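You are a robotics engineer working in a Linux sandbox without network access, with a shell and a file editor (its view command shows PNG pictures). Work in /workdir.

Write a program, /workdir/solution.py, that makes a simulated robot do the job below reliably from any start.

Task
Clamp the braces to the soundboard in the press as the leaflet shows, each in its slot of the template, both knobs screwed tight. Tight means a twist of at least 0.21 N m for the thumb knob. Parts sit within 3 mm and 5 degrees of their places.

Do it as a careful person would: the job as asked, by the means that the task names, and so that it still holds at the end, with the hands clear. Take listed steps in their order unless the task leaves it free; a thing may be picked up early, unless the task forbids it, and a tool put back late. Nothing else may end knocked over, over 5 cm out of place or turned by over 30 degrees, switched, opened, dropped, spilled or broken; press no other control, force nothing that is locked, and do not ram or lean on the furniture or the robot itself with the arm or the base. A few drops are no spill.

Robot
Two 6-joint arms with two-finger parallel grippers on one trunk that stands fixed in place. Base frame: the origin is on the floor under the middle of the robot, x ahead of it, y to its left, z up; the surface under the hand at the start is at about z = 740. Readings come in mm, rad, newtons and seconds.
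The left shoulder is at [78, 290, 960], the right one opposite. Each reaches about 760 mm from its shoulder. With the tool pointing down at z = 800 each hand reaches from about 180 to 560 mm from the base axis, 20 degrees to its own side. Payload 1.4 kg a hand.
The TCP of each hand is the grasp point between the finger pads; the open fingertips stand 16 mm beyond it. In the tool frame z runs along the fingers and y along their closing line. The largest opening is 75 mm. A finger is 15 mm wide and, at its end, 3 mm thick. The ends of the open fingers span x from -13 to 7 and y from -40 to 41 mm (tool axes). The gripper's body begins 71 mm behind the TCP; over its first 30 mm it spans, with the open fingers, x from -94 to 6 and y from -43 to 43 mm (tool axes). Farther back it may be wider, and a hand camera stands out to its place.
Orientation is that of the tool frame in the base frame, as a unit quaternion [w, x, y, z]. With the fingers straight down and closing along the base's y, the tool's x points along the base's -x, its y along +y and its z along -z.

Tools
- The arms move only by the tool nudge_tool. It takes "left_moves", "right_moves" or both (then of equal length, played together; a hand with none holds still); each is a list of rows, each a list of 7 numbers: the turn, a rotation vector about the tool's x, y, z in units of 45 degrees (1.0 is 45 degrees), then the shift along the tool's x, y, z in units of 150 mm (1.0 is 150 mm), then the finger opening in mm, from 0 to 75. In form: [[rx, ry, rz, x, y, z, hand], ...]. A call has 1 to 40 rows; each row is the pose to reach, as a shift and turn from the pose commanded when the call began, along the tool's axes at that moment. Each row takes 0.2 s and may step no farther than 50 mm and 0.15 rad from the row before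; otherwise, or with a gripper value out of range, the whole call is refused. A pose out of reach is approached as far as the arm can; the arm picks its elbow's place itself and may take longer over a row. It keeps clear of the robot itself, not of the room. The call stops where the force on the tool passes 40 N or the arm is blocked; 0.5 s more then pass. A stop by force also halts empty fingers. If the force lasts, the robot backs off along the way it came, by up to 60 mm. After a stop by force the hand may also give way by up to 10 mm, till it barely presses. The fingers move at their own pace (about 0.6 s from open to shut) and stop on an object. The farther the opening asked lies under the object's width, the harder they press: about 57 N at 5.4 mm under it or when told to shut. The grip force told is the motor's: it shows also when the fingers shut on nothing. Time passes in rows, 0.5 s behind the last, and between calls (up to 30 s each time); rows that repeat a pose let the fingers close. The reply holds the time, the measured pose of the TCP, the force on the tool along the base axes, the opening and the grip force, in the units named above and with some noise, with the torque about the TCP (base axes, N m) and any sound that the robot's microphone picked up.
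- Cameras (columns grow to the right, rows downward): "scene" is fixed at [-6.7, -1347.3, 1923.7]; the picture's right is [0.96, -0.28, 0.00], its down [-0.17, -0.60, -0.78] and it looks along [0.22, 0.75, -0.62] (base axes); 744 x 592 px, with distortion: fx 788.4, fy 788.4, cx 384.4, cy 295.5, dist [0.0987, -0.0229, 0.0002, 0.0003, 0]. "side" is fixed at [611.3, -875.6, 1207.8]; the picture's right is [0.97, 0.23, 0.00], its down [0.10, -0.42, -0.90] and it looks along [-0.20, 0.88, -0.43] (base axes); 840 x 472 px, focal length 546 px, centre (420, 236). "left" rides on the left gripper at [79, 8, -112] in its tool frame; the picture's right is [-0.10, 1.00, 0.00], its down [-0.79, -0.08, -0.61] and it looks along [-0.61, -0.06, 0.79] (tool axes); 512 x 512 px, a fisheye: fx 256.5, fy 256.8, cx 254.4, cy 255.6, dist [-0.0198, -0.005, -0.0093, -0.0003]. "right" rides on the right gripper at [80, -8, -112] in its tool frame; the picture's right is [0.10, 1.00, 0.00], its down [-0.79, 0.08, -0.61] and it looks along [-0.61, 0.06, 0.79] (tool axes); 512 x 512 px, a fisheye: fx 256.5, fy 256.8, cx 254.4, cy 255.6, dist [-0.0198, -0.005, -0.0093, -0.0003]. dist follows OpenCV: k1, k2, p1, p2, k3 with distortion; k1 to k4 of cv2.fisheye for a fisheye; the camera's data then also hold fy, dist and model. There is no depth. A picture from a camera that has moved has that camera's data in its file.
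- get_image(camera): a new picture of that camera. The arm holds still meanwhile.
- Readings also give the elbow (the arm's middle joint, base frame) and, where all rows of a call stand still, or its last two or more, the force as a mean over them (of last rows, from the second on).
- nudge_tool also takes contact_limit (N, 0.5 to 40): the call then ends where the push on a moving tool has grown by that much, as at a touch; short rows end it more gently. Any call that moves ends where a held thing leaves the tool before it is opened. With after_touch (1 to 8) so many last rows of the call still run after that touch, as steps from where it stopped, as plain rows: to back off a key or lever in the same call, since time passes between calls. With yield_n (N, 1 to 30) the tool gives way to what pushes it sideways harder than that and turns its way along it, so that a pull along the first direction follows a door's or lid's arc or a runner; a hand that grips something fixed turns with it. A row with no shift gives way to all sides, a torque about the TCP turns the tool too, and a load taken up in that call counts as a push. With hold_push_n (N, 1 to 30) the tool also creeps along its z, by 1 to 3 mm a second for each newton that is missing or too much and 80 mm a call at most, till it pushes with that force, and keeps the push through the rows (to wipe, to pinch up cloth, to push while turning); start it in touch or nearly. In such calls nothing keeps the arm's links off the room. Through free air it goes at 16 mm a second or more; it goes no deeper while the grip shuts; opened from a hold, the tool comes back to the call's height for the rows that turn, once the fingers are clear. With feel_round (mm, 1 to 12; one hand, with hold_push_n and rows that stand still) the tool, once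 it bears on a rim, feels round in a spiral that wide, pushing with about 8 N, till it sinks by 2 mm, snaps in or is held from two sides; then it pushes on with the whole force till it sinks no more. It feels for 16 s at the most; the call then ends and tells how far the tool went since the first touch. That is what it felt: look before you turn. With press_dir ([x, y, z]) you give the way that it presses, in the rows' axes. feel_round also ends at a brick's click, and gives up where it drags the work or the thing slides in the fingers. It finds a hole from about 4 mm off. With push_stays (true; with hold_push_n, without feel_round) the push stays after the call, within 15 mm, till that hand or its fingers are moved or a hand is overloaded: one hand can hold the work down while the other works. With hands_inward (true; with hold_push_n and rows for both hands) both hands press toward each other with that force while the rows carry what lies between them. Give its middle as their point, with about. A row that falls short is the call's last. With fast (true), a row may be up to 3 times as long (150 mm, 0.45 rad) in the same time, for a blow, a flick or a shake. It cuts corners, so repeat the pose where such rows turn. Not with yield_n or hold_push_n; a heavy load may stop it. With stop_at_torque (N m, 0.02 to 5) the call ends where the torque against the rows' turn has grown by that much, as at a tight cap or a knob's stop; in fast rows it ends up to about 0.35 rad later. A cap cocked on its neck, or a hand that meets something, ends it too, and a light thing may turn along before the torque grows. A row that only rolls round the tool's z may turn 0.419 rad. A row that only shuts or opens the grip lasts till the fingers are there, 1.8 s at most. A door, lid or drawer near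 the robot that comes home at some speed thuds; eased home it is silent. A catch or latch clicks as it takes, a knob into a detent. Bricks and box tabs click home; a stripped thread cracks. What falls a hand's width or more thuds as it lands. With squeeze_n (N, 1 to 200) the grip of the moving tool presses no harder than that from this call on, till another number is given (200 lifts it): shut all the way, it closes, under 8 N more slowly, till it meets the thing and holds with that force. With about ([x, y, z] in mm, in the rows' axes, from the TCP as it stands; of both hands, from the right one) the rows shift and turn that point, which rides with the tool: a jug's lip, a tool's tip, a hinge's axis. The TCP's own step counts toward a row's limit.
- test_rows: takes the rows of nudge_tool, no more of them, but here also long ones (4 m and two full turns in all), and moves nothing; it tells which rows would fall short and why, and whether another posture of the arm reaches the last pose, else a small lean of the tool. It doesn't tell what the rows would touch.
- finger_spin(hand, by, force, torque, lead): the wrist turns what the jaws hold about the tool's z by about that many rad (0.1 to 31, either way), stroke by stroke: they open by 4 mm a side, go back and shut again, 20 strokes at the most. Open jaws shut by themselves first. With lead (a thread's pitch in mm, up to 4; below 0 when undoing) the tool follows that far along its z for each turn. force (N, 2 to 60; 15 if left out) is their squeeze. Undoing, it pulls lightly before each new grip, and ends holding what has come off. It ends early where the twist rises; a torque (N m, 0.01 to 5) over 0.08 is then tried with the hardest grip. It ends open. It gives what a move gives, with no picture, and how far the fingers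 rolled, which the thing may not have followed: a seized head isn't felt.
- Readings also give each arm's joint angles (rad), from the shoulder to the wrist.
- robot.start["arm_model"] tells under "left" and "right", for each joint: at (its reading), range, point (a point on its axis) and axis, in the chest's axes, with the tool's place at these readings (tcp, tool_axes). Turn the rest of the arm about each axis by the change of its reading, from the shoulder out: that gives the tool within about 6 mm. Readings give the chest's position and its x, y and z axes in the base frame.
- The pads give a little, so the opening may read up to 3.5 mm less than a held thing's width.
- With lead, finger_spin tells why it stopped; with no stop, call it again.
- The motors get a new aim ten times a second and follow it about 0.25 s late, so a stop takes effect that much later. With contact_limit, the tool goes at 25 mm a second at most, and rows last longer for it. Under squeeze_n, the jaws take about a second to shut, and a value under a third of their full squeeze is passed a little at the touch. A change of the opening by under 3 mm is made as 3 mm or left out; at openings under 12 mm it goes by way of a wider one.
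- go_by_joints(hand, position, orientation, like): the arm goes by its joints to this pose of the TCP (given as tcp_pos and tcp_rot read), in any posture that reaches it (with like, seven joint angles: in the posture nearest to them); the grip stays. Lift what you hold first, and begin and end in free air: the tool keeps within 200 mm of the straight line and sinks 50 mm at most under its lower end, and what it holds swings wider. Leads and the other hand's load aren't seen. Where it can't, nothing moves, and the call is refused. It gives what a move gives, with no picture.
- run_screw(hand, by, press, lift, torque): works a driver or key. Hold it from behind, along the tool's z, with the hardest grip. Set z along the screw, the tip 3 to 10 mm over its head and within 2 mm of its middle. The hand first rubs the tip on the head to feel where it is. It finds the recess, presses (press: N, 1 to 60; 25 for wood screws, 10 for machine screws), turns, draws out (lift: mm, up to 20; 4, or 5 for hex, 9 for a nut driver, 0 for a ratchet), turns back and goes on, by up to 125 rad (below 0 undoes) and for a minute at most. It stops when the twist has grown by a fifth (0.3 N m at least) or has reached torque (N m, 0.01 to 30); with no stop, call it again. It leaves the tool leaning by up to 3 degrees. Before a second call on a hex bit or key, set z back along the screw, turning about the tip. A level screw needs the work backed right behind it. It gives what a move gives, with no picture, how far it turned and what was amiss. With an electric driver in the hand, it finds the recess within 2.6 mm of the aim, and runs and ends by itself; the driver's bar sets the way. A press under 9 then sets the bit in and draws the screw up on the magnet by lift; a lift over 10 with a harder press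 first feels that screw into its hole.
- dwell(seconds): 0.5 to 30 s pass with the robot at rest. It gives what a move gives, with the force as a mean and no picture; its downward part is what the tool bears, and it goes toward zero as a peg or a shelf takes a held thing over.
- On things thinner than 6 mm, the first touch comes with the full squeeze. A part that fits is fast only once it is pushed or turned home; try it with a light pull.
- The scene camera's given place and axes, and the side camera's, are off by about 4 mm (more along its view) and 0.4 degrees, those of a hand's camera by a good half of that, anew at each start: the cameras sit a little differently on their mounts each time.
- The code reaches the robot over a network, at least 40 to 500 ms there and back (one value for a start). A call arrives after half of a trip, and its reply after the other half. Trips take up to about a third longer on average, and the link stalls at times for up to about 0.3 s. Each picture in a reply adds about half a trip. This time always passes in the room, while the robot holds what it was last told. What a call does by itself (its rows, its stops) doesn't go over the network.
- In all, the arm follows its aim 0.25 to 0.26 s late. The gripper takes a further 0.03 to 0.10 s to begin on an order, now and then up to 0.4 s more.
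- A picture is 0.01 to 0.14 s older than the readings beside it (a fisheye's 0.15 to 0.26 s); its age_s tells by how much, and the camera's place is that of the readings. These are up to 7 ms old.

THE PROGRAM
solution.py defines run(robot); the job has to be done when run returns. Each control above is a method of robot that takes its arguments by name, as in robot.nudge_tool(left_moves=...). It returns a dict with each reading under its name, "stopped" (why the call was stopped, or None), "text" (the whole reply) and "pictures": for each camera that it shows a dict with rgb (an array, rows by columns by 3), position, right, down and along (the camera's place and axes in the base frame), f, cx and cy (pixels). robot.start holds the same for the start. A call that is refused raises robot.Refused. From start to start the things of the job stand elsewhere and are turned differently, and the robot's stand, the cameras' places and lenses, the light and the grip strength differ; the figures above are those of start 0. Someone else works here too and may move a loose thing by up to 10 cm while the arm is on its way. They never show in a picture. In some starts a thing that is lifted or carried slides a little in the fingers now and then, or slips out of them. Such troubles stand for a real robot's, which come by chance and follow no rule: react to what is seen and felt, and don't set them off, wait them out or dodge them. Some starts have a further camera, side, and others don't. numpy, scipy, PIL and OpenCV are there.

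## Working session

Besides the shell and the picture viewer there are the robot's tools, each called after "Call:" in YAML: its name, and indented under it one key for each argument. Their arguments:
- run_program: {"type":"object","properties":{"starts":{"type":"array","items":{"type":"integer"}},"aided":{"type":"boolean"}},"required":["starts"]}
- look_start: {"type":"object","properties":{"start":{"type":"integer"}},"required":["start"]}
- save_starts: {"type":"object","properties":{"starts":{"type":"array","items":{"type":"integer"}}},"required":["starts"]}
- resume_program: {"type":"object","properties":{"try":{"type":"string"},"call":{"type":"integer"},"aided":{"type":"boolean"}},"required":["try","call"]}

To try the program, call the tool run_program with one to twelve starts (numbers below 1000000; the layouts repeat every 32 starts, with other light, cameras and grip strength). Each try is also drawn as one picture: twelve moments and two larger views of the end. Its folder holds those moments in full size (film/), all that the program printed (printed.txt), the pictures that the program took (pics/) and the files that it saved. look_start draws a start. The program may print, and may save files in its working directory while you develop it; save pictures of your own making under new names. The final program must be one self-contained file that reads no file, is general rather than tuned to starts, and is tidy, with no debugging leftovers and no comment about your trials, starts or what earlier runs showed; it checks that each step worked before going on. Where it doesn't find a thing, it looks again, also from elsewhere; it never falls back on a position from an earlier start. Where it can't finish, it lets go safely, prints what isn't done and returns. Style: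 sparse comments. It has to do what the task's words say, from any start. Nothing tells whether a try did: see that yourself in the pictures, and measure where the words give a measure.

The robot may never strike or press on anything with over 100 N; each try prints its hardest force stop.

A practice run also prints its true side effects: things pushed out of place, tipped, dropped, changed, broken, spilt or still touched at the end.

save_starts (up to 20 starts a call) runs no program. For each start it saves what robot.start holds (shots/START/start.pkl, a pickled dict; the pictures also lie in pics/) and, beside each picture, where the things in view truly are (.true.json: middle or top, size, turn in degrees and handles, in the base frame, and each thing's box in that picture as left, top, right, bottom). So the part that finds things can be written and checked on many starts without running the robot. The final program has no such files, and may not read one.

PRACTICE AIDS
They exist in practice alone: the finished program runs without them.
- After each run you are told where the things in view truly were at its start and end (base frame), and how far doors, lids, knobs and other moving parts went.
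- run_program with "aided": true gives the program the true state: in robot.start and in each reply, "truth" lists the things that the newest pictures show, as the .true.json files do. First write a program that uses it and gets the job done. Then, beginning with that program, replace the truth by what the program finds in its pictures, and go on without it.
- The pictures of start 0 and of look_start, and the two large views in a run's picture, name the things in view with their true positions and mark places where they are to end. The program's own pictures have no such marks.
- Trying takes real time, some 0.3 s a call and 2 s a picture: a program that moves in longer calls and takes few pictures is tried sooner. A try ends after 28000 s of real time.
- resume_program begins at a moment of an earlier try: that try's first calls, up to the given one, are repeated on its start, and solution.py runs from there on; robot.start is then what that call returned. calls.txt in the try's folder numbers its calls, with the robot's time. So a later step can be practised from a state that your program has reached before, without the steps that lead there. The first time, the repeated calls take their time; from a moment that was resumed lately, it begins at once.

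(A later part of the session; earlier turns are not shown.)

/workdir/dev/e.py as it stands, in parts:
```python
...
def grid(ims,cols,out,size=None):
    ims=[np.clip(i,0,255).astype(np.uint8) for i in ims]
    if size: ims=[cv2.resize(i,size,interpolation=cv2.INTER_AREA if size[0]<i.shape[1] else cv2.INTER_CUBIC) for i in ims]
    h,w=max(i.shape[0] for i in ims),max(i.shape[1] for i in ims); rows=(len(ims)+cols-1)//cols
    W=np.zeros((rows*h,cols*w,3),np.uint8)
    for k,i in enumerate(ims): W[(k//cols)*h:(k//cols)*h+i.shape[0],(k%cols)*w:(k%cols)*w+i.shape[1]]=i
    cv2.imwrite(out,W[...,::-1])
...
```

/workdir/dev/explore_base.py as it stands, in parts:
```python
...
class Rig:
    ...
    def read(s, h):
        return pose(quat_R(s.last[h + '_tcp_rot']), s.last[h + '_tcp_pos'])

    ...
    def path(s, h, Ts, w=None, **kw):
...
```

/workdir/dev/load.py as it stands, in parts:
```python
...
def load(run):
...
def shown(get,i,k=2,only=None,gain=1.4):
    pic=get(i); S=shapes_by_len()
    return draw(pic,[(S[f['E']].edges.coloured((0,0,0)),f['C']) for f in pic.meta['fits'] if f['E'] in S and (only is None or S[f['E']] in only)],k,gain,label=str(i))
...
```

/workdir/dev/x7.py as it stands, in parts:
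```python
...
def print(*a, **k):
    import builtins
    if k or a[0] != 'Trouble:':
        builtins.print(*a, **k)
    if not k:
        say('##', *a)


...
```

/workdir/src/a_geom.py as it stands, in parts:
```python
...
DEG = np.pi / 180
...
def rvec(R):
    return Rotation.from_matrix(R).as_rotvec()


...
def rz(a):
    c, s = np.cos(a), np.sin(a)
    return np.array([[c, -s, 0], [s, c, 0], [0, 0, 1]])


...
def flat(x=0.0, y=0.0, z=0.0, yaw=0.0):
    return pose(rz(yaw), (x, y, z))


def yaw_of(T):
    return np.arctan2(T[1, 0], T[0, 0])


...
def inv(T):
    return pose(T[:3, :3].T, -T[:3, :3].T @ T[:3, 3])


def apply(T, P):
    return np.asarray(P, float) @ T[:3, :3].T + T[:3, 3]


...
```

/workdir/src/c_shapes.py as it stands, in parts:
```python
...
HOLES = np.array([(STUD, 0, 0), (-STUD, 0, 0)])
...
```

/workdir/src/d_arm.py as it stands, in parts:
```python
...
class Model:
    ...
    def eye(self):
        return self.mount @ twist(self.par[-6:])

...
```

View /tmp/a.png

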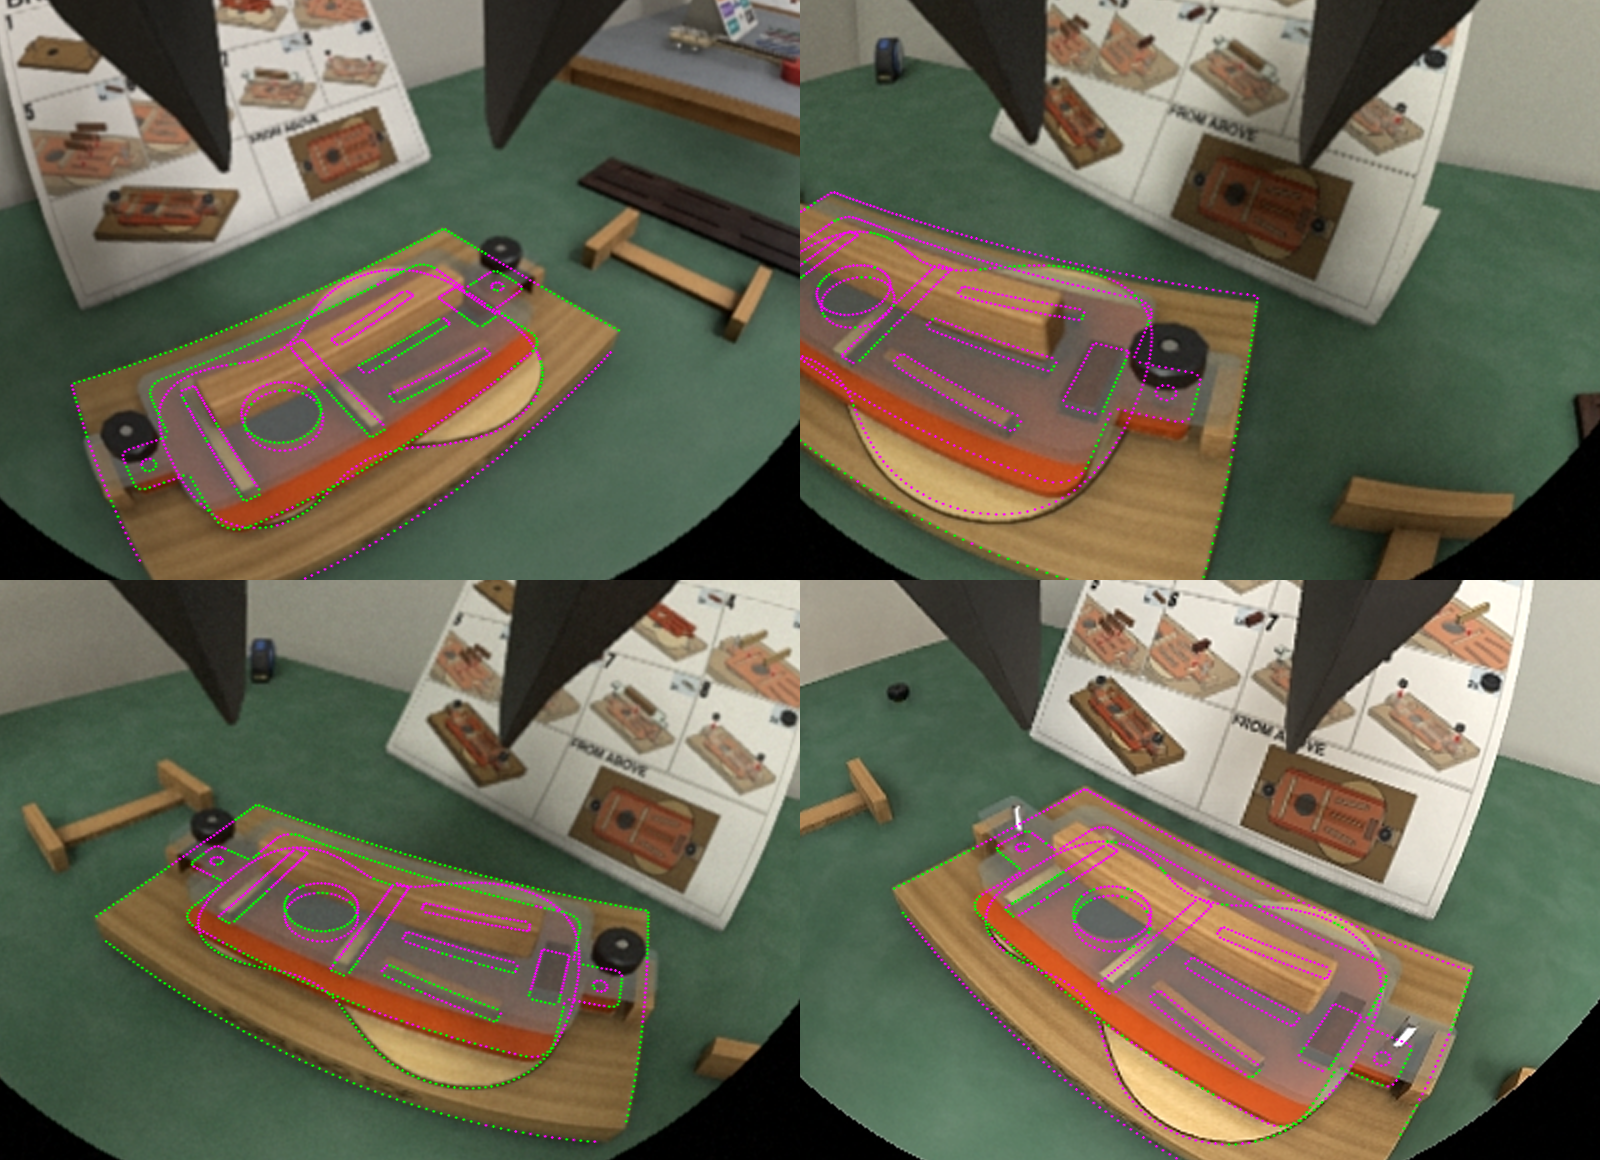

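```bash
cd /workdir && echo 114; sed -n '/done tail block/,/done the caul/p' runs/037_start114/log.txt | cut -c1-200 | head -16; echo 113;  sed -n '/done tail block/,/done the caul/p' runs/037_start113/log.txt | grep -v mend | cut -c1-170 | awk 'NR<26 || /Trouble|took|press|drew|put/'; echo 100; sed -n '/done fan brace 3/,/done tail/p' runs/037_start100/log.txt | grep -v "mend\|keys\|scan" | cut -c1-190 | head -24
```

```text
114
[697s c397 p102] done tail block 1 real 604
[726s c410 p104] press [575.08  43.84] 96.8 [0.83] [([569, 45, 770], -83, 0)]
[726s c410 p104] drew 30 12
[747s c423 p106] took @407,57 lean 0 caul left tilt 50 [ 0.    0.   19.12] span 22 width 21.6 calls 13
[749s c425 p107] ## Trouble: the caul is not seen in the fingers
[769s c436 p107] put [  0.     0.     1.72 408.61  47.23 740.  ]
[772s c438 p108] press [574.19  41.83] 96.6 [0.83] [([569, 45, 770], -83, 0)]
[774s c440 p109] again caul [  0.01  -0.02  -1.42 409.1   44.25 740.06] [([403, 46, 757], -81, 0)]
[793s c451 p111] took @411,55 lean 0 caul left tilt 50 [ 0.    0.   19.12] span 22 width 21.6 calls 11
[795s c453 p112] ## Trouble: the caul is not seen in the fingers
[812s c462 p112] put [  0.01  -0.02  -1.42 409.1   44.25 740.06]
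[816s c464 p113] press [574.72  42.87] 96.7 [0.85] [([569, 45, 770], -83, 0)]
[818s c466 p114] again caul [  0.01  -0.02  -1.41 406.51  44.5  739.53] [([401, 45, 757], -81, 0)]
[831s c474 p116] took @406,53 lean 0 caul left tilt 50 [ 0.    0.   19.12] span 22 width 21.6 calls 8
[837s c478 p117]    mend 2 [ 0.1  -0.07  0.2   0.    0.52  0.  ]
[848s c486 p118]    mend 7 [ 0.66 -0.05 -0.18  0.    0.55  0.  ]
113
[754s c428 p109] done tail block 1 real 709
[777s c441 p111] press [575.68 -26.11] 84.8 [0.88] [([576, -13, 770], -94, 0)]
[777s c441 p111] drew 20 13
[788s c448 p113] took @397,-36 lean 0 caul right tilt 50 [ 0.    0.   19.12] span 22 width 21.8 calls 7
[819s c469 p117]    keys [-0.01  0.34  1.75 -0.   -0.11  1.32] shares [0.67, 0.64, 0.24, 0.23, 0.18, 0.22, 0.19, 0.23, 0.23, 0.1, 0.15, 0.18, 0.24, 0.19, 0.09, 0.08, 1.0]
[822s c471 p118]    keys [ 0.    0.    1.13  0.   -0.49  0.83] shares [0.68, 0.69, 0.68, 0.2, 0.31, 0.25, 0.24, 0.25, 0.26, 0.2, 0.13, 0.22, 0.32, 0.3, 0.09, 0.11, 0.98]
[831s c473 p118]    rub False [ 0.  -0.2  1. ]: [ 3.7 -4.2  1.4] [-1.7 -3.   2.2]
[831s c474 p119]    keys [-1.57 -2.94  3.62 -1.56 -3.96  0.81] shares [0.67, 0.66, 0.38, 0.27, 0.29, 0.28, 0.29, 0.26, 0.26, 0.2, 0.12, 0.22, 0.31, 0.17, 0.09, 0.09, 0.98
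[846s c486 p122]    keys [ 0.52 -1.56  7.91  0.55 -1.22  4.12] shares [0.68, 0.7, 0.29, 0.28, 0.17, 0.26, 0.2, 0.2, 0.08, 0.1, 0.13, 0.22, 0.25, 0.22, 0.07, 0.09, 0.99]
[849s c488 p123]    keys [-0.13 -0.75  2.   -0.13 -0.89  1.19] shares [0.73, 0.68, 0.4, 0.31, 0.26, 0.21, 0.24, 0.25, 0.26, 0.24, 0.13, 0.18, 0.25, 0.16, 0.08, 0.08, 0.99
[858s c490 p123]    rub False [-0.1 -0.8  1.6]: [ 3.3 -5.3  1.9] [-1.1 -2.8  3. ]
[858s c491 p124]    keys [-0.91 -2.81  4.69 -0.88 -3.12  0.8 ] shares [0.78, 0.77, 0.35, 0.2, 0.21, 0.23, 0.27, 0.25, 0.37, 0.34, 0.15, 0.22, 0.21, 0.25, 0.11, 0.15, 1.0]
[874s c504 p128]    keys [ 0.85 -0.68  7.51  0.93  0.3   0.95] shares [0.74, 0.75, 0.31, 0.22, 0.28, 0.2, 0.2, 0.19, 0.08, 0.08, 0.13, 0.2, 0.26, 0.12, 0.07, 0.09, 1.0]
[876s c506 p129]    keys [ 0.47 -0.62  7.24  0.55  0.41  0.79] shares [0.74, 0.74, 0.41, 0.31, 0.25, 0.27, 0.27, 0.22, 0.32, 0.28, 0.16, 0.21, 0.22, 0.19, 0.1, 0.11, 1.0]
[884s c508 p129]    rub False [ 0.5 -0.1  4. ]: [ 5.7 -3.9  4.4] [-2.4 -2.3  2.7]
[884s c509 p130]    keys [-3.06 -1.82  2.91 -3.05 -2.75  0.62] shares [0.7, 0.7, 0.47, 0.27, 0.25, 0.29, 0.25, 0.25, 0.37, 0.29, 0.16, 0.21, 0.25, 0.17, 0.1, 0.09, 1.0]
[904s c526 p134]    keys [ 0.73 -0.29  5.28  0.76  0.54  1.68] shares [0.69, 0.67, 0.26, 0.22, 0.23, 0.23, 0.2, 0.22, 0.1, 0.12, 0.13, 0.18, 0.17, 0.2, 0.07, 0.09, 0.96]
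[907s c528 p135]    keys [ 0.   -0.05  4.08  0.02  0.75  0.89] shares [0.69, 0.68, 0.37, 0.32, 0.29, 0.28, 0.22, 0.24, 0.42, 0.34, 0.15, 0.21, 0.29, 0.22, 0.08, 0.12, 0.9
[915s c530 p135]    rub False [0.  0.3 2.5]: [ 4.1 -3.3  2.1] [-1.5 -2.1  3.3]
[915s c531 p136]    keys [-1.05 -0.84  4.1  -1.02 -2.15  0.78] shares [0.72, 0.72, 0.44, 0.24, 0.27, 0.27, 0.24, 0.27, 0.34, 0.33, 0.15, 0.21, 0.35, 0.35, 0.1, 0.13, 0.99
[920s c537 p140]    keys [-0.26 -1.4   8.02 -0.23 -0.83  3.59] shares [0.73, 0.73, 0.34, 0.19, 0.3, 0.29, 0.19, 0.24, 0.09, 0.18, 0.17, 0.16, 0.28, 0.24, 0.08, 0.08, 0.98
[923s c539 p141]    keys [-0.94 -0.4   3.3  -0.92  0.01  0.6 ] shares [0.69, 0.69, 0.36, 0.32, 0.27, 0.28, 0.23, 0.24, 0.29, 0.29, 0.17, 0.15, 0.31, 0.32, 0.07, 0.14, 1.0
[931s c541 p141]    rub False [-0.9 -0.2  2. ]: [ 3.6 -3.3  1.5] [-0.8 -2.9  2.7]
[931s c542 p142]    keys [-0.9  -1.95  3.79 -0.88 -2.62  0.67] shares [0.68, 0.68, 0.35, 0.3, 0.32, 0.27, 0.28, 0.23, 0.22, 0.22, 0.17, 0.19, 0.32, 0.27, 0.11, 0.14, 0.99
[947s c555 p146]    keys [-0.2  -0.37  6.43 -0.17  0.57  2.64] shares [0.66, 0.55, 0.15, 0.26, 0.3, 0.15, 0.23, 0.19, 0.11, 0.13, 0.16, 0.2, 0.17, 0.15, 0.08, 0.09, 1.0]
[1060s c626 p169] ## Trouble: the caul does not go onto the studs
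[1075s c634 p169] put [  0.     0.     1.49 401.12 -26.02 740.  ]
[1078s c636 p170] press [574.91 -24.46] 85.0 [0.87] [([576, -13, 770], -94, 0)]
[1097s c648 p173] took @402,-32 lean 0 caul right tilt 50 [ 0.    0.   19.12] span 22 width 21.8 calls 10
[1379s c831 p224] ## Trouble: the caul does not go onto the studs
[1398s c842 p224] put [ -0.01  -0.03   1.49 406.53 -21.12 738.46]
[1401s c844 p225] press [574.58 -24.08] 85.0 [0.86] [([576, -13, 770], -94, 0)]
[1426s c859 p228] took @404,-28 lean 0 caul right tilt 50 [ 0.    0.   19.12] span 22 width 21.8 calls 13
[1590s c935 p251] took @575,-35 lean 0 caul right tilt 50 [ 0.    0.   19.12] span 22 width 21.8 calls 8
[1667s c960 p262] ## Trouble: the press is not where it was
[1674s c965 p263] press [575.36 -24.97] 84.9 [0.77] [([576, -13, 770], -94, 0)]
100
[1051s c505 p126] done fan brace 3 real 926
[1055s c507 p127] ## Trouble: the tail block cannot be reached
[1066s c512 p128] press [590.63  37.31] 89.6 [0.88] [([586, 40, 770], -90, 0)]
[1069s c514 p129] again tail block [  -0.     -0.      1.5   755.44 -243.91  740.95] [([751, -240, 748], 97, 0)]
[1072s c516 p130] ## Trouble: the tail block cannot be reached
[1082s c521 p131] press [589.97  37.5 ] 89.7 [0.88] [([586, 40, 770], -90, 0)]
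[1086s c523 p132] again tail block [  -0.     -0.      1.5   755.42 -243.94  741.23] [([751, -240, 748], 97, 0)]
[1088s c525 p133] ## Trouble: the tail block cannot be reached
[1099s c530 p134] press [589.48  37.89] 89.7 [0.87] [([586, 40, 770], -90, 0)]
[1103s c532 p135] again tail block [   0.      0.      1.19  755.41 -243.1   739.25] [([751, -240, 748], 97, 0)]
[1111s c538 p138] ## Trouble: the tail block cannot be reached
[1122s c543 p139] press [590.26  37.38] 89.6 [0.86] [([586, 40, 770], -90, 0)]
[1125s c545 p140] again tail block [  -0.     -0.      1.42  756.67 -244.87  740.82] [([751, -240, 748], 97, 0)]
[1147s c559 p147] ## Trouble: the tail block cannot be reached
[1158s c564 p148] press [590.14  38.45] 89.7 [0.88] [([586, 40, 770], -90, 0)]
[1162s c566 p149] again tail block [  -0.     -0.      1.41  753.27 -244.06  740.75] [([751, -240, 748], 97, 0)]
[1210s c591 p158] took @747,-245 lean 0 tail block right tilt 50 [ 0.    0.   13.62] span 40.0 width 38.9 calls 9
[1224s c597 p158] put [   0.      0.      1.05  356.   -280.    740.  ]
[1242s c606 p160] took @354,-293 lean 0 tail block right tilt 30 [-6.    0.   12.73] span 16.0 width 15.0 calls 9
[1255s c613 p162]    sound [0.   0.04 1.38]
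[1287s c628 p165]    rub False [2.1 1.6 6.9]: [-0.1  2.4  7.2] [1.7 1.2 6.7] [-2.7  2.7  7.4] [1.9 1.3 6.7]
[1299s c637 p168]    rub True [-1.1  0.3  1.7]: [-1.1  0.3  1.7]
[1304s c638 p168]    rub True [-1.1  0.3  1.7]: [-0.6  0.7 -0.3]
[1312s c644 p170] proud tail block 0.4 [0.75, 0.97] [([586, -60, 774], -1, 0)]
```

```bash
cd /workdir && python3 - <<'E'
exec(open('dev/load.py').read())
R,get=load('037_start113')
t=R['pics'][117]['truth']; print([x for x in t if 'caul' in x['name']])
def tr(i,name):
    x=[x for x in R['pics'][i]['truth'] if name in x['name'] and 'rest' not in x['name']]
    return x[0] if x else None
for i in list(range(113,142))+list(range(173,180))+list(range(228,252)):
    c,p=tr(i,'caul'),tr(i,'orange')
    F=R['pics'][i]['fits']
    if not c or not p or len(F)<3: continue
    P=flat(*p['centre'][:2],764,p['yaw']*DEG)
    C=flat(*c['centre'],c['yaw']*DEG); d=inv(P)@C
    press=F[-1]['C']; cf=max(F[:-1],key=lambda f:f['share']+.08*(f is F[0]))
    e=inv(press)@cf['C']
    print(i,'true',(d[:3,3]*[-1,-1,1]).round(1),round((yaw_of(d)/DEG+90)%180-90,1),'tilt',round(c['tilt'],1),'| seen',apply(e,[0,0,17]).round(1),round((yaw_of(e)/DEG+90)%180-90,1),(rvec(e[:3,:3]@rz(-yaw_of(e)))/DEG)[:2].round(1),round(cf['share'],2))
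grid([shown(get,i,2)[300:800,:] for i in (113,118)],1,'/tmp/a.png')
E
```

```text
[{'name': 'clear caul', 'centre': [576.0, -10.0, 826.0], 'size': [320.0, 100.0, 34.0], 'yaw': -94.0, 'tilt': 1, 'foot_top_z': [808.0, 844.0]}]
113 true [-16.2 174.3  47. ] 1.0 tilt 0 | seen [-0.7  0.2 22.4] -0.2 [ 0.1 14.2] 0.66
114 true [-3.6 -6.3 65. ] -1.0 tilt 1 | seen [-6.5 -6.3 66.3] -1.0 [0.1 0.7] 0.6
115 true [ 4.   0.3 62. ] 0.0 tilt 2 | seen [ 1.  -0.  63.6] -0.0 [ 1.7 -0.4] 0.63
116 true [ 2.1 -0.9 63. ] 0.0 tilt 1 | seen [-0.7 -1.3 63.7] -0.1 [1.  0.2] 0.61
117 true [ 3.   0.2 62. ] 0.0 tilt 1 | seen [-0.  -0.2 63.5] 0.1 [ 1.1 -0.1] 0.67
118 true [ 3.1 -0.8 62. ] 0.0 tilt 1 | seen [-0.  -0.6 63. ] 0.1 [ 1.2 -0.1] 0.68
119 true [ 2.2 -2.9 63. ] 0.0 tilt 1 | seen [-1.7 -3.2 64.2] 0.2 [-0.8 -0.6] 0.67
120 true [ 1.1 -1.9 64. ] 0.0 tilt 1 | seen [-1.5 -3.3 66.6] 0.2 [-0.7 -0.6] 0.69
121 true [ 2.1 -0.9 66. ] 0.0 tilt 0 | seen [-0.5 -1.4 66.7] -0.2 [ 0.  -0.5] 0.67
122 true [ 3.1 -1.8 67. ] 0.0 tilt 1 | seen [ 0.3 -1.4 68. ] -0.1 [ 0.  -0.8] 0.68
123 true [ 3.1 -0.8 62. ] 0.0 tilt 1 | seen [-0.2 -0.9 63.6] 0.0 [ 0.3 -0.2] 0.73
124 true [ 2.2 -2.9 64. ] 0.0 tilt 1 | seen [-1.1 -2.7 64.7] 0.1 [-0.8 -0.9] 0.78
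125 true [ 2.2 -2.9 68. ] 0.0 tilt 1 | seen [-0.7 -3.3 69. ] 0.1 [-1. -1.] 0.78
126 true [ 3.   0.2 65. ] 0.0 tilt 1 | seen [ 0.4 -0.2 66.1] -0.2 [ 0.4 -1.5] 0.75
127 true [ 3.1 -0.8 64. ] 0.0 tilt 1 | seen [-0.  -0.9 65.5] -0.4 [ 0.3 -1.1] 0.74
128 true [ 3.   0.2 65. ] 0.0 tilt 1 | seen [ 0.5 -0.3 66.2] -0.2 [ 0.4 -1.4] 0.74
129 true [ 3.   0.2 65. ] 0.0 tilt 1 | seen [ 0.1 -0.2 66. ] -0.2 [ 0.4 -1.4] 0.74
130 true [-0.9 -2.1 63. ] 0.0 tilt 1 | seen [-3.2 -2.2 63.8] 0.2 [-0.4 -0.5] 0.7
131 true [ 0.2 -3.  64. ] 0.0 tilt 1 | seen [-3.3 -2.5 64.8] 0.2 [-0.5 -0.5] 0.71
132 true [ 2.9  1.2 64. ] 0.0 tilt 1 | seen [ 0.4  0.6 65.6] -0.2 [ 0.5 -0.9] 0.68
133 true [ 2.1 -0.9 63. ] 0.0 tilt 0 | seen [-0.9 -0.4 64.2] -0.2 [ 0.2 -0.5] 0.71
134 true [ 3.   0.2 64. ] 0.0 tilt 1 | seen [ 0.5  0.  65.5] -0.2 [ 0.3 -0.8] 0.69
135 true [ 3.   0.2 63. ] 0.0 tilt 1 | seen [-0.2  0.3 64.5] -0.2 [ 0.3 -0.7] 0.69
136 true [ 2.1 -1.9 63. ] 0.0 tilt 1 | seen [-1.2 -1.3 64.4] 0.3 [-0.6 -0.7] 0.72
137 true [ 2.1 -1.9 67. ] 0.0 tilt 1 | seen [-0.8 -2.1 68.2] 0.3 [-0.9 -0.9] 0.73
138 true [ 2.1 -0.9 67. ] 0.0 tilt 1 | seen [-0.5 -1.  67.9] -0.1 [-0.2 -1. ] 0.71
139 true [ 2.1 -0.9 67. ] 0.0 tilt 1 | seen [-0.5 -1.  67.8] -0.1 [-0.2 -1. ] 0.73
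140 true [ 2.1 -0.9 67. ] 0.0 tilt 1 | seen [-0.5 -1.1 67.8] -0.1 [-0.2 -1. ] 0.73
141 true [ 2.   0.1 63. ] 0.0 tilt 0 | seen [-1.1 -0.3 64. ] -0.1 [ 0.2 -0.6] 0.69
173 true [-11.8 168.6  51. ] 1.0 tilt 0 | seen [-1.1  0.3 23.4] -0.1 [ 0.4 12.7] 0.7
174 true [-1.  -0.1 64. ] 0.0 tilt 1 | seen [-4.3 -0.1 64.8] -0.4 [0.8 0.3] 0.74
175 true [ 3.9  1.3 62. ] 0.0 tilt 0 | seen [ 0.5  1.  63.7] 0.3 [0.  0.2] 0.76
176 true [ 4.1 -0.7 65. ] 0.0 tilt 1 | seen [ 0.7 -1.4 66.3] -0.1 [-0.5  0.3] 0.69
177 true [ 4.   0.3 63. ] 0.0 tilt 1 | seen [ 0.8 -0.3 63.9] 0.2 [-0.5  0.3] 0.73
178 true [ 5.   0.3 62. ] 1.0 tilt 0 | seen [ 1.7  0.1 63. ] 0.4 [-0.4 -0.1] 0.73
179 true [ 2.1 -0.9 63. ] 1.0 tilt 1 | seen [-1.6 -0.9 64.5] 0.5 [-0.7 -0.8] 0.75
228 true [ -8.7 167.8  47. ] 0.0 tilt 0 | seen [-0.   0.4 22.2] -0.0 [ 0.3 13.4] 0.64
229 true [-3.9 -2.3 65. ] 0.0 tilt 1 | seen [-5.1 -2.5 65.6] -0.3 [0.8 0.1] 0.67
230 true [ 3.   0.2 66. ] 0.0 tilt 1 | seen [ 1.9 -0.1 66.8] 0.1 [ 0.6 -0.1] 0.67
231 true [ 2.1 -0.9 64. ] 0.0 tilt 1 | seen [ 0.2 -1.3 64.9] 0.2 [0.3 0.6] 0.59
232 true [ 2.2 -2.9 66. ] 0.0 tilt 0 | seen [ 2.  -2.7 66.9] 0.1 [0.2 0.3] 0.64
233 true [ 4.2 -2.7 62. ] 1.0 tilt 0 | seen [ 3.1 -2.4 63. ] 0.5 [ 0.3 -0. ] 0.62
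234 true [ 2.2 -2.9 64. ] 0.0 tilt 1 | seen [ 0.7 -2.9 64.9] 0.3 [-0.8 -0.9] 0.69
235 true [ 2.2 -2.9 64. ] 0.0 tilt 1 | seen [ 0.8 -2.8 65.1] 0.3 [-0.8 -0.9] 0.7
236 true [-0. -0. 65.] 0.0 tilt 0 | seen [-1.2 -0.5 65.8] -0.1 [ 0.2 -0.1] 0.7
237 true [ 1.1 -0.9 67. ] 0.0 tilt 0 | seen [-0.3 -0.9 68.3] -0.0 [ 0.  -0.3] 0.67
238 true [-0. -0. 55.] 0.0 tilt 1 | seen [-1.8  0.2 56.2] 0.2 [0.5 0.2] 0.68
239 true [-0. -0. 42.] 0.0 tilt 1 | seen [-1.9 -0.2 42.8] -0.1 [ 0.6 -0. ] 0.76
240 true [ 0.1 -1.  42. ] 0.0 tilt 1 | seen [-2.1 -0.2 43.1] -0.1 [ 0.5 -0.2] 0.72
241 true [ 0.1 -1.  42. ] 0.0 tilt 1 | seen [-2.1 -0.5 42.9] 0.1 [ 0.4 -0.1] 0.75
242 true [-0. -0. 42.] 0.0 tilt 0 | seen [-2.  -0.1 42.8] -0.2 [ 0.3 -0.1] 0.73
243 true [-0. -0. 42.] 0.0 tilt 1 | seen [-2.1 -0.1 43.5] -0.2 [ 0.4 -0.4] 0.72
244 true [ 0.1 -1.  42. ] 0.0 tilt 0 | seen [-2.  -0.8 43. ] 0.0 [ 0.2 -0.2] 0.72
245 true [ 0.1 -1.  42. ] 0.0 tilt 0 | seen [-2.1 -0.4 42.9] -0.1 [ 0.2 -0.1] 0.74
246 true [ 0.1 -1.  43. ] 0.0 tilt 1 | seen [-2.2 -0.6 43.8] -0.0 [ 0.4 -0.5] 0.71
247 true [ 0.1 -1.  42. ] 0.0 tilt 0 | seen [-2.1 -0.8 42.8] 0.1 [ 0.  -0.1] 0.7
248 true [ 0.1 -1.  42. ] 0.0 tilt 0 | seen [-2.1 -0.5 42.8] 0.0 [ 0.1 -0.1] 0.7
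249 true [ 0.1 -1.  42. ] 0.0 tilt 0 | seen [-0.3  0.1 -9.4] 0.2 [ 0.1 -0.2] 0.78
251 true [ 0.1 -1.  42. ] 0.0 tilt 1 | seen [-2.3  0.4 22.3] 0.2 [ 0.4 14.4] 0.72
```

View /tmp/a.png

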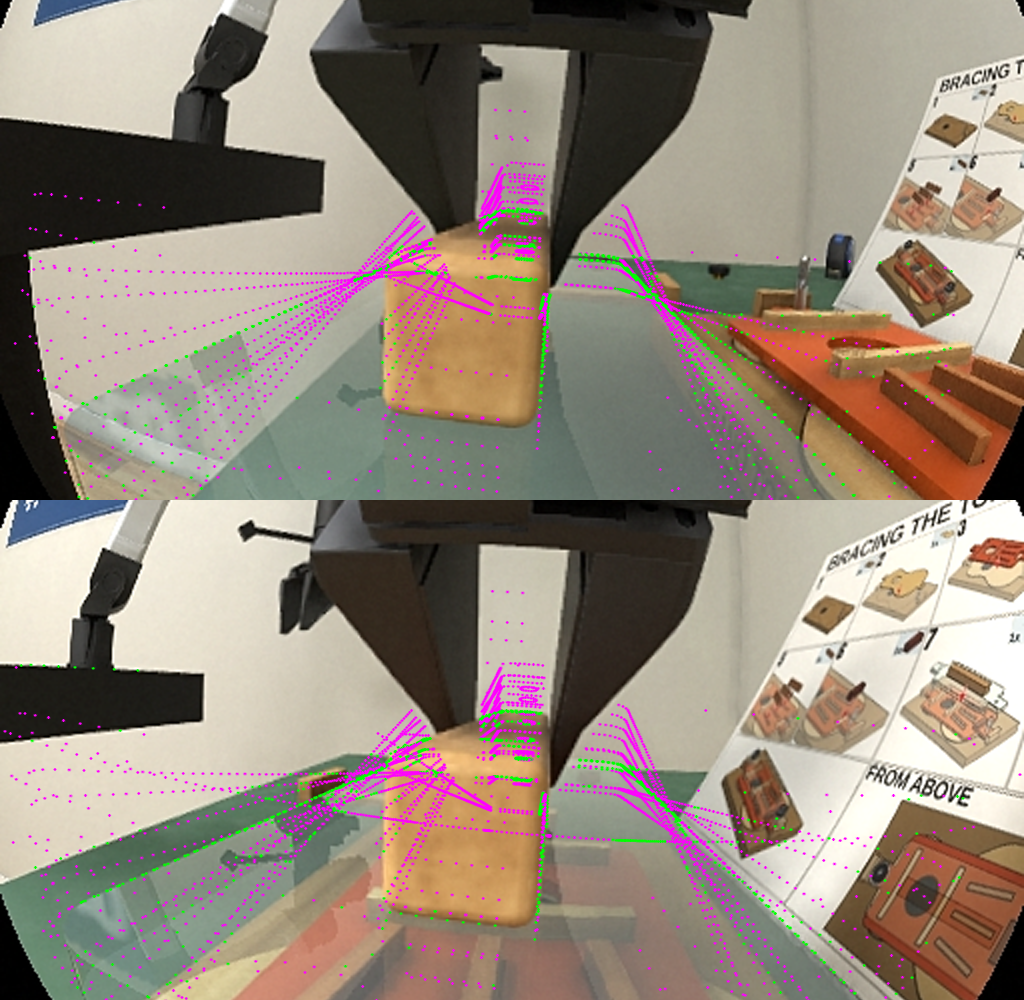

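```bash
cd /workdir && cat > dev/caulset.py <<'E'
exec(open('/workdir/dev/load.py').read())
def caul_pics(pattern):
    """pictures with the held caul threaded on the studs"""
    for run in sorted(glob.glob('/workdir/runs/'+pattern)):
        if not os.path.exists(run+'/rec.pkl'): continue
        R,get=load(os.path.basename(run)); n=0
        for i,m in enumerate(R['pics']):
            F=m['fits']; H=[f for f in F if f['top']>32 and f['top']<33]
            if len(H)<4 or F[-1] in H[-1:] or not 19<m['width']<24 or not m.get('truth'): continue
            c=[x for x in m['truth'] if 'caul' in x['name']]
            if c and 799<c[0]['centre'][2]<821:
                n+=1
                if n<=2: yield os.path.basename(run),i,get(i),max(H,key=lambda f:f['share']+.08*(f is H[0])),F[-1]
if __name__=='__main__':
    for run,i,pic,cf,pf in caul_pics('03[1-7]*'):
        e=inv(pf['C'])@cf['C']; eye=inv(cf['C'])[:3,3]; s=np.sign(eye[0])*np.sign(e[0,0])
        print(run,i,pic.hand,'eye',eye.round(),'toward eye',(apply(e,HOLES).mean(0)[:2]*s).round(1),round(cf['share'],2))
E
sed -i "s/F\[-1\] in H\[-1:\]/F[-1] is H[-1]/" dev/caulset.py; python3 dev/caulset.py
```

```text
034_start72 49 right eye [170.   9.  41.] toward eye [ 1.9 -0.6] 0.76
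034_start72 50 right eye [171.   9.  41.] toward eye [-0.4  0.2] 0.75
035_start75 52 left eye [145.  -5.  53.] toward eye [ 4.  15.4] 0.62
035_start75 53 left eye [146.  -3.  48.] toward eye [ 3.3 11.2] 0.65
036_start75 8 left eye [168.  -8.  42.] toward eye [0.4 0.2] 0.64
036_start75 9 left eye [168.  -8.  41.] toward eye [-0.1  0.1] 0.6
037_start100 186 left eye [146.  -7.  40.] toward eye [2.5 0.3] 0.54
037_start100 187 left eye [146.  -7.  40.] toward eye [ 1.3 -0.3] 0.58
037_start104 158 right eye [-165.   -6.   37.] toward eye [0.4 0.1] 0.72
037_start104 159 right eye [-164.   -6.   37.] toward eye [0.4 0.6] 0.71
037_start107 120 left eye [-165.    8.   41.] toward eye [0.7 0.5] 0.66
037_start107 121 left eye [-165.    8.   41.] toward eye [-0.7  0.2] 0.66
037_start113 238 right eye [-146.   -9.   39.] toward eye [ 1.9 -0.4] 0.68
037_start113 239 right eye [-145.  -10.   39.] toward eye [1.9 0. ] 0.76
037_start114 121 left eye [-144.    6.   41.] toward eye [2.3 0.4] 0.65
037_start114 122 left eye [-144.    6.   41.] toward eye [1.6 0.1] 0.62
037_start116 116 right eye [-131.   -8.   90.] toward eye [0.5 0.1] 0.81
037_start116 117 right eye [-131.   -8.   90.] toward eye [-1.1  1.4] 0.81
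037_start120 119 right eye [-137.   -6.   77.] toward eye [ 0.2 -0.1] 0.74
037_start120 120 right eye [-137.   -6.   77.] toward eye [-0.1  0.4] 0.73
037_start121 115 right eye [ 54.   7. 152.] toward eye [-1.6  0.4] 0.81
037_start121 116 right eye [ 54.   7. 152.] toward eye [-0.2 -0.2] 0.9
037_start97 142 right eye [146.   8.  41.] toward eye [-1.2  0.6] 0.7
037_start97 143 right eye [146.   8.  41.] toward eye [2.9 0.6] 0.65
037_start98 99 left eye [-118.    9.  110.] toward eye [0.4 0.4] 0.84
037_start98 100 left eye [-119.    9.  110.] toward eye [ 0.4 -0. ] 0.87
```

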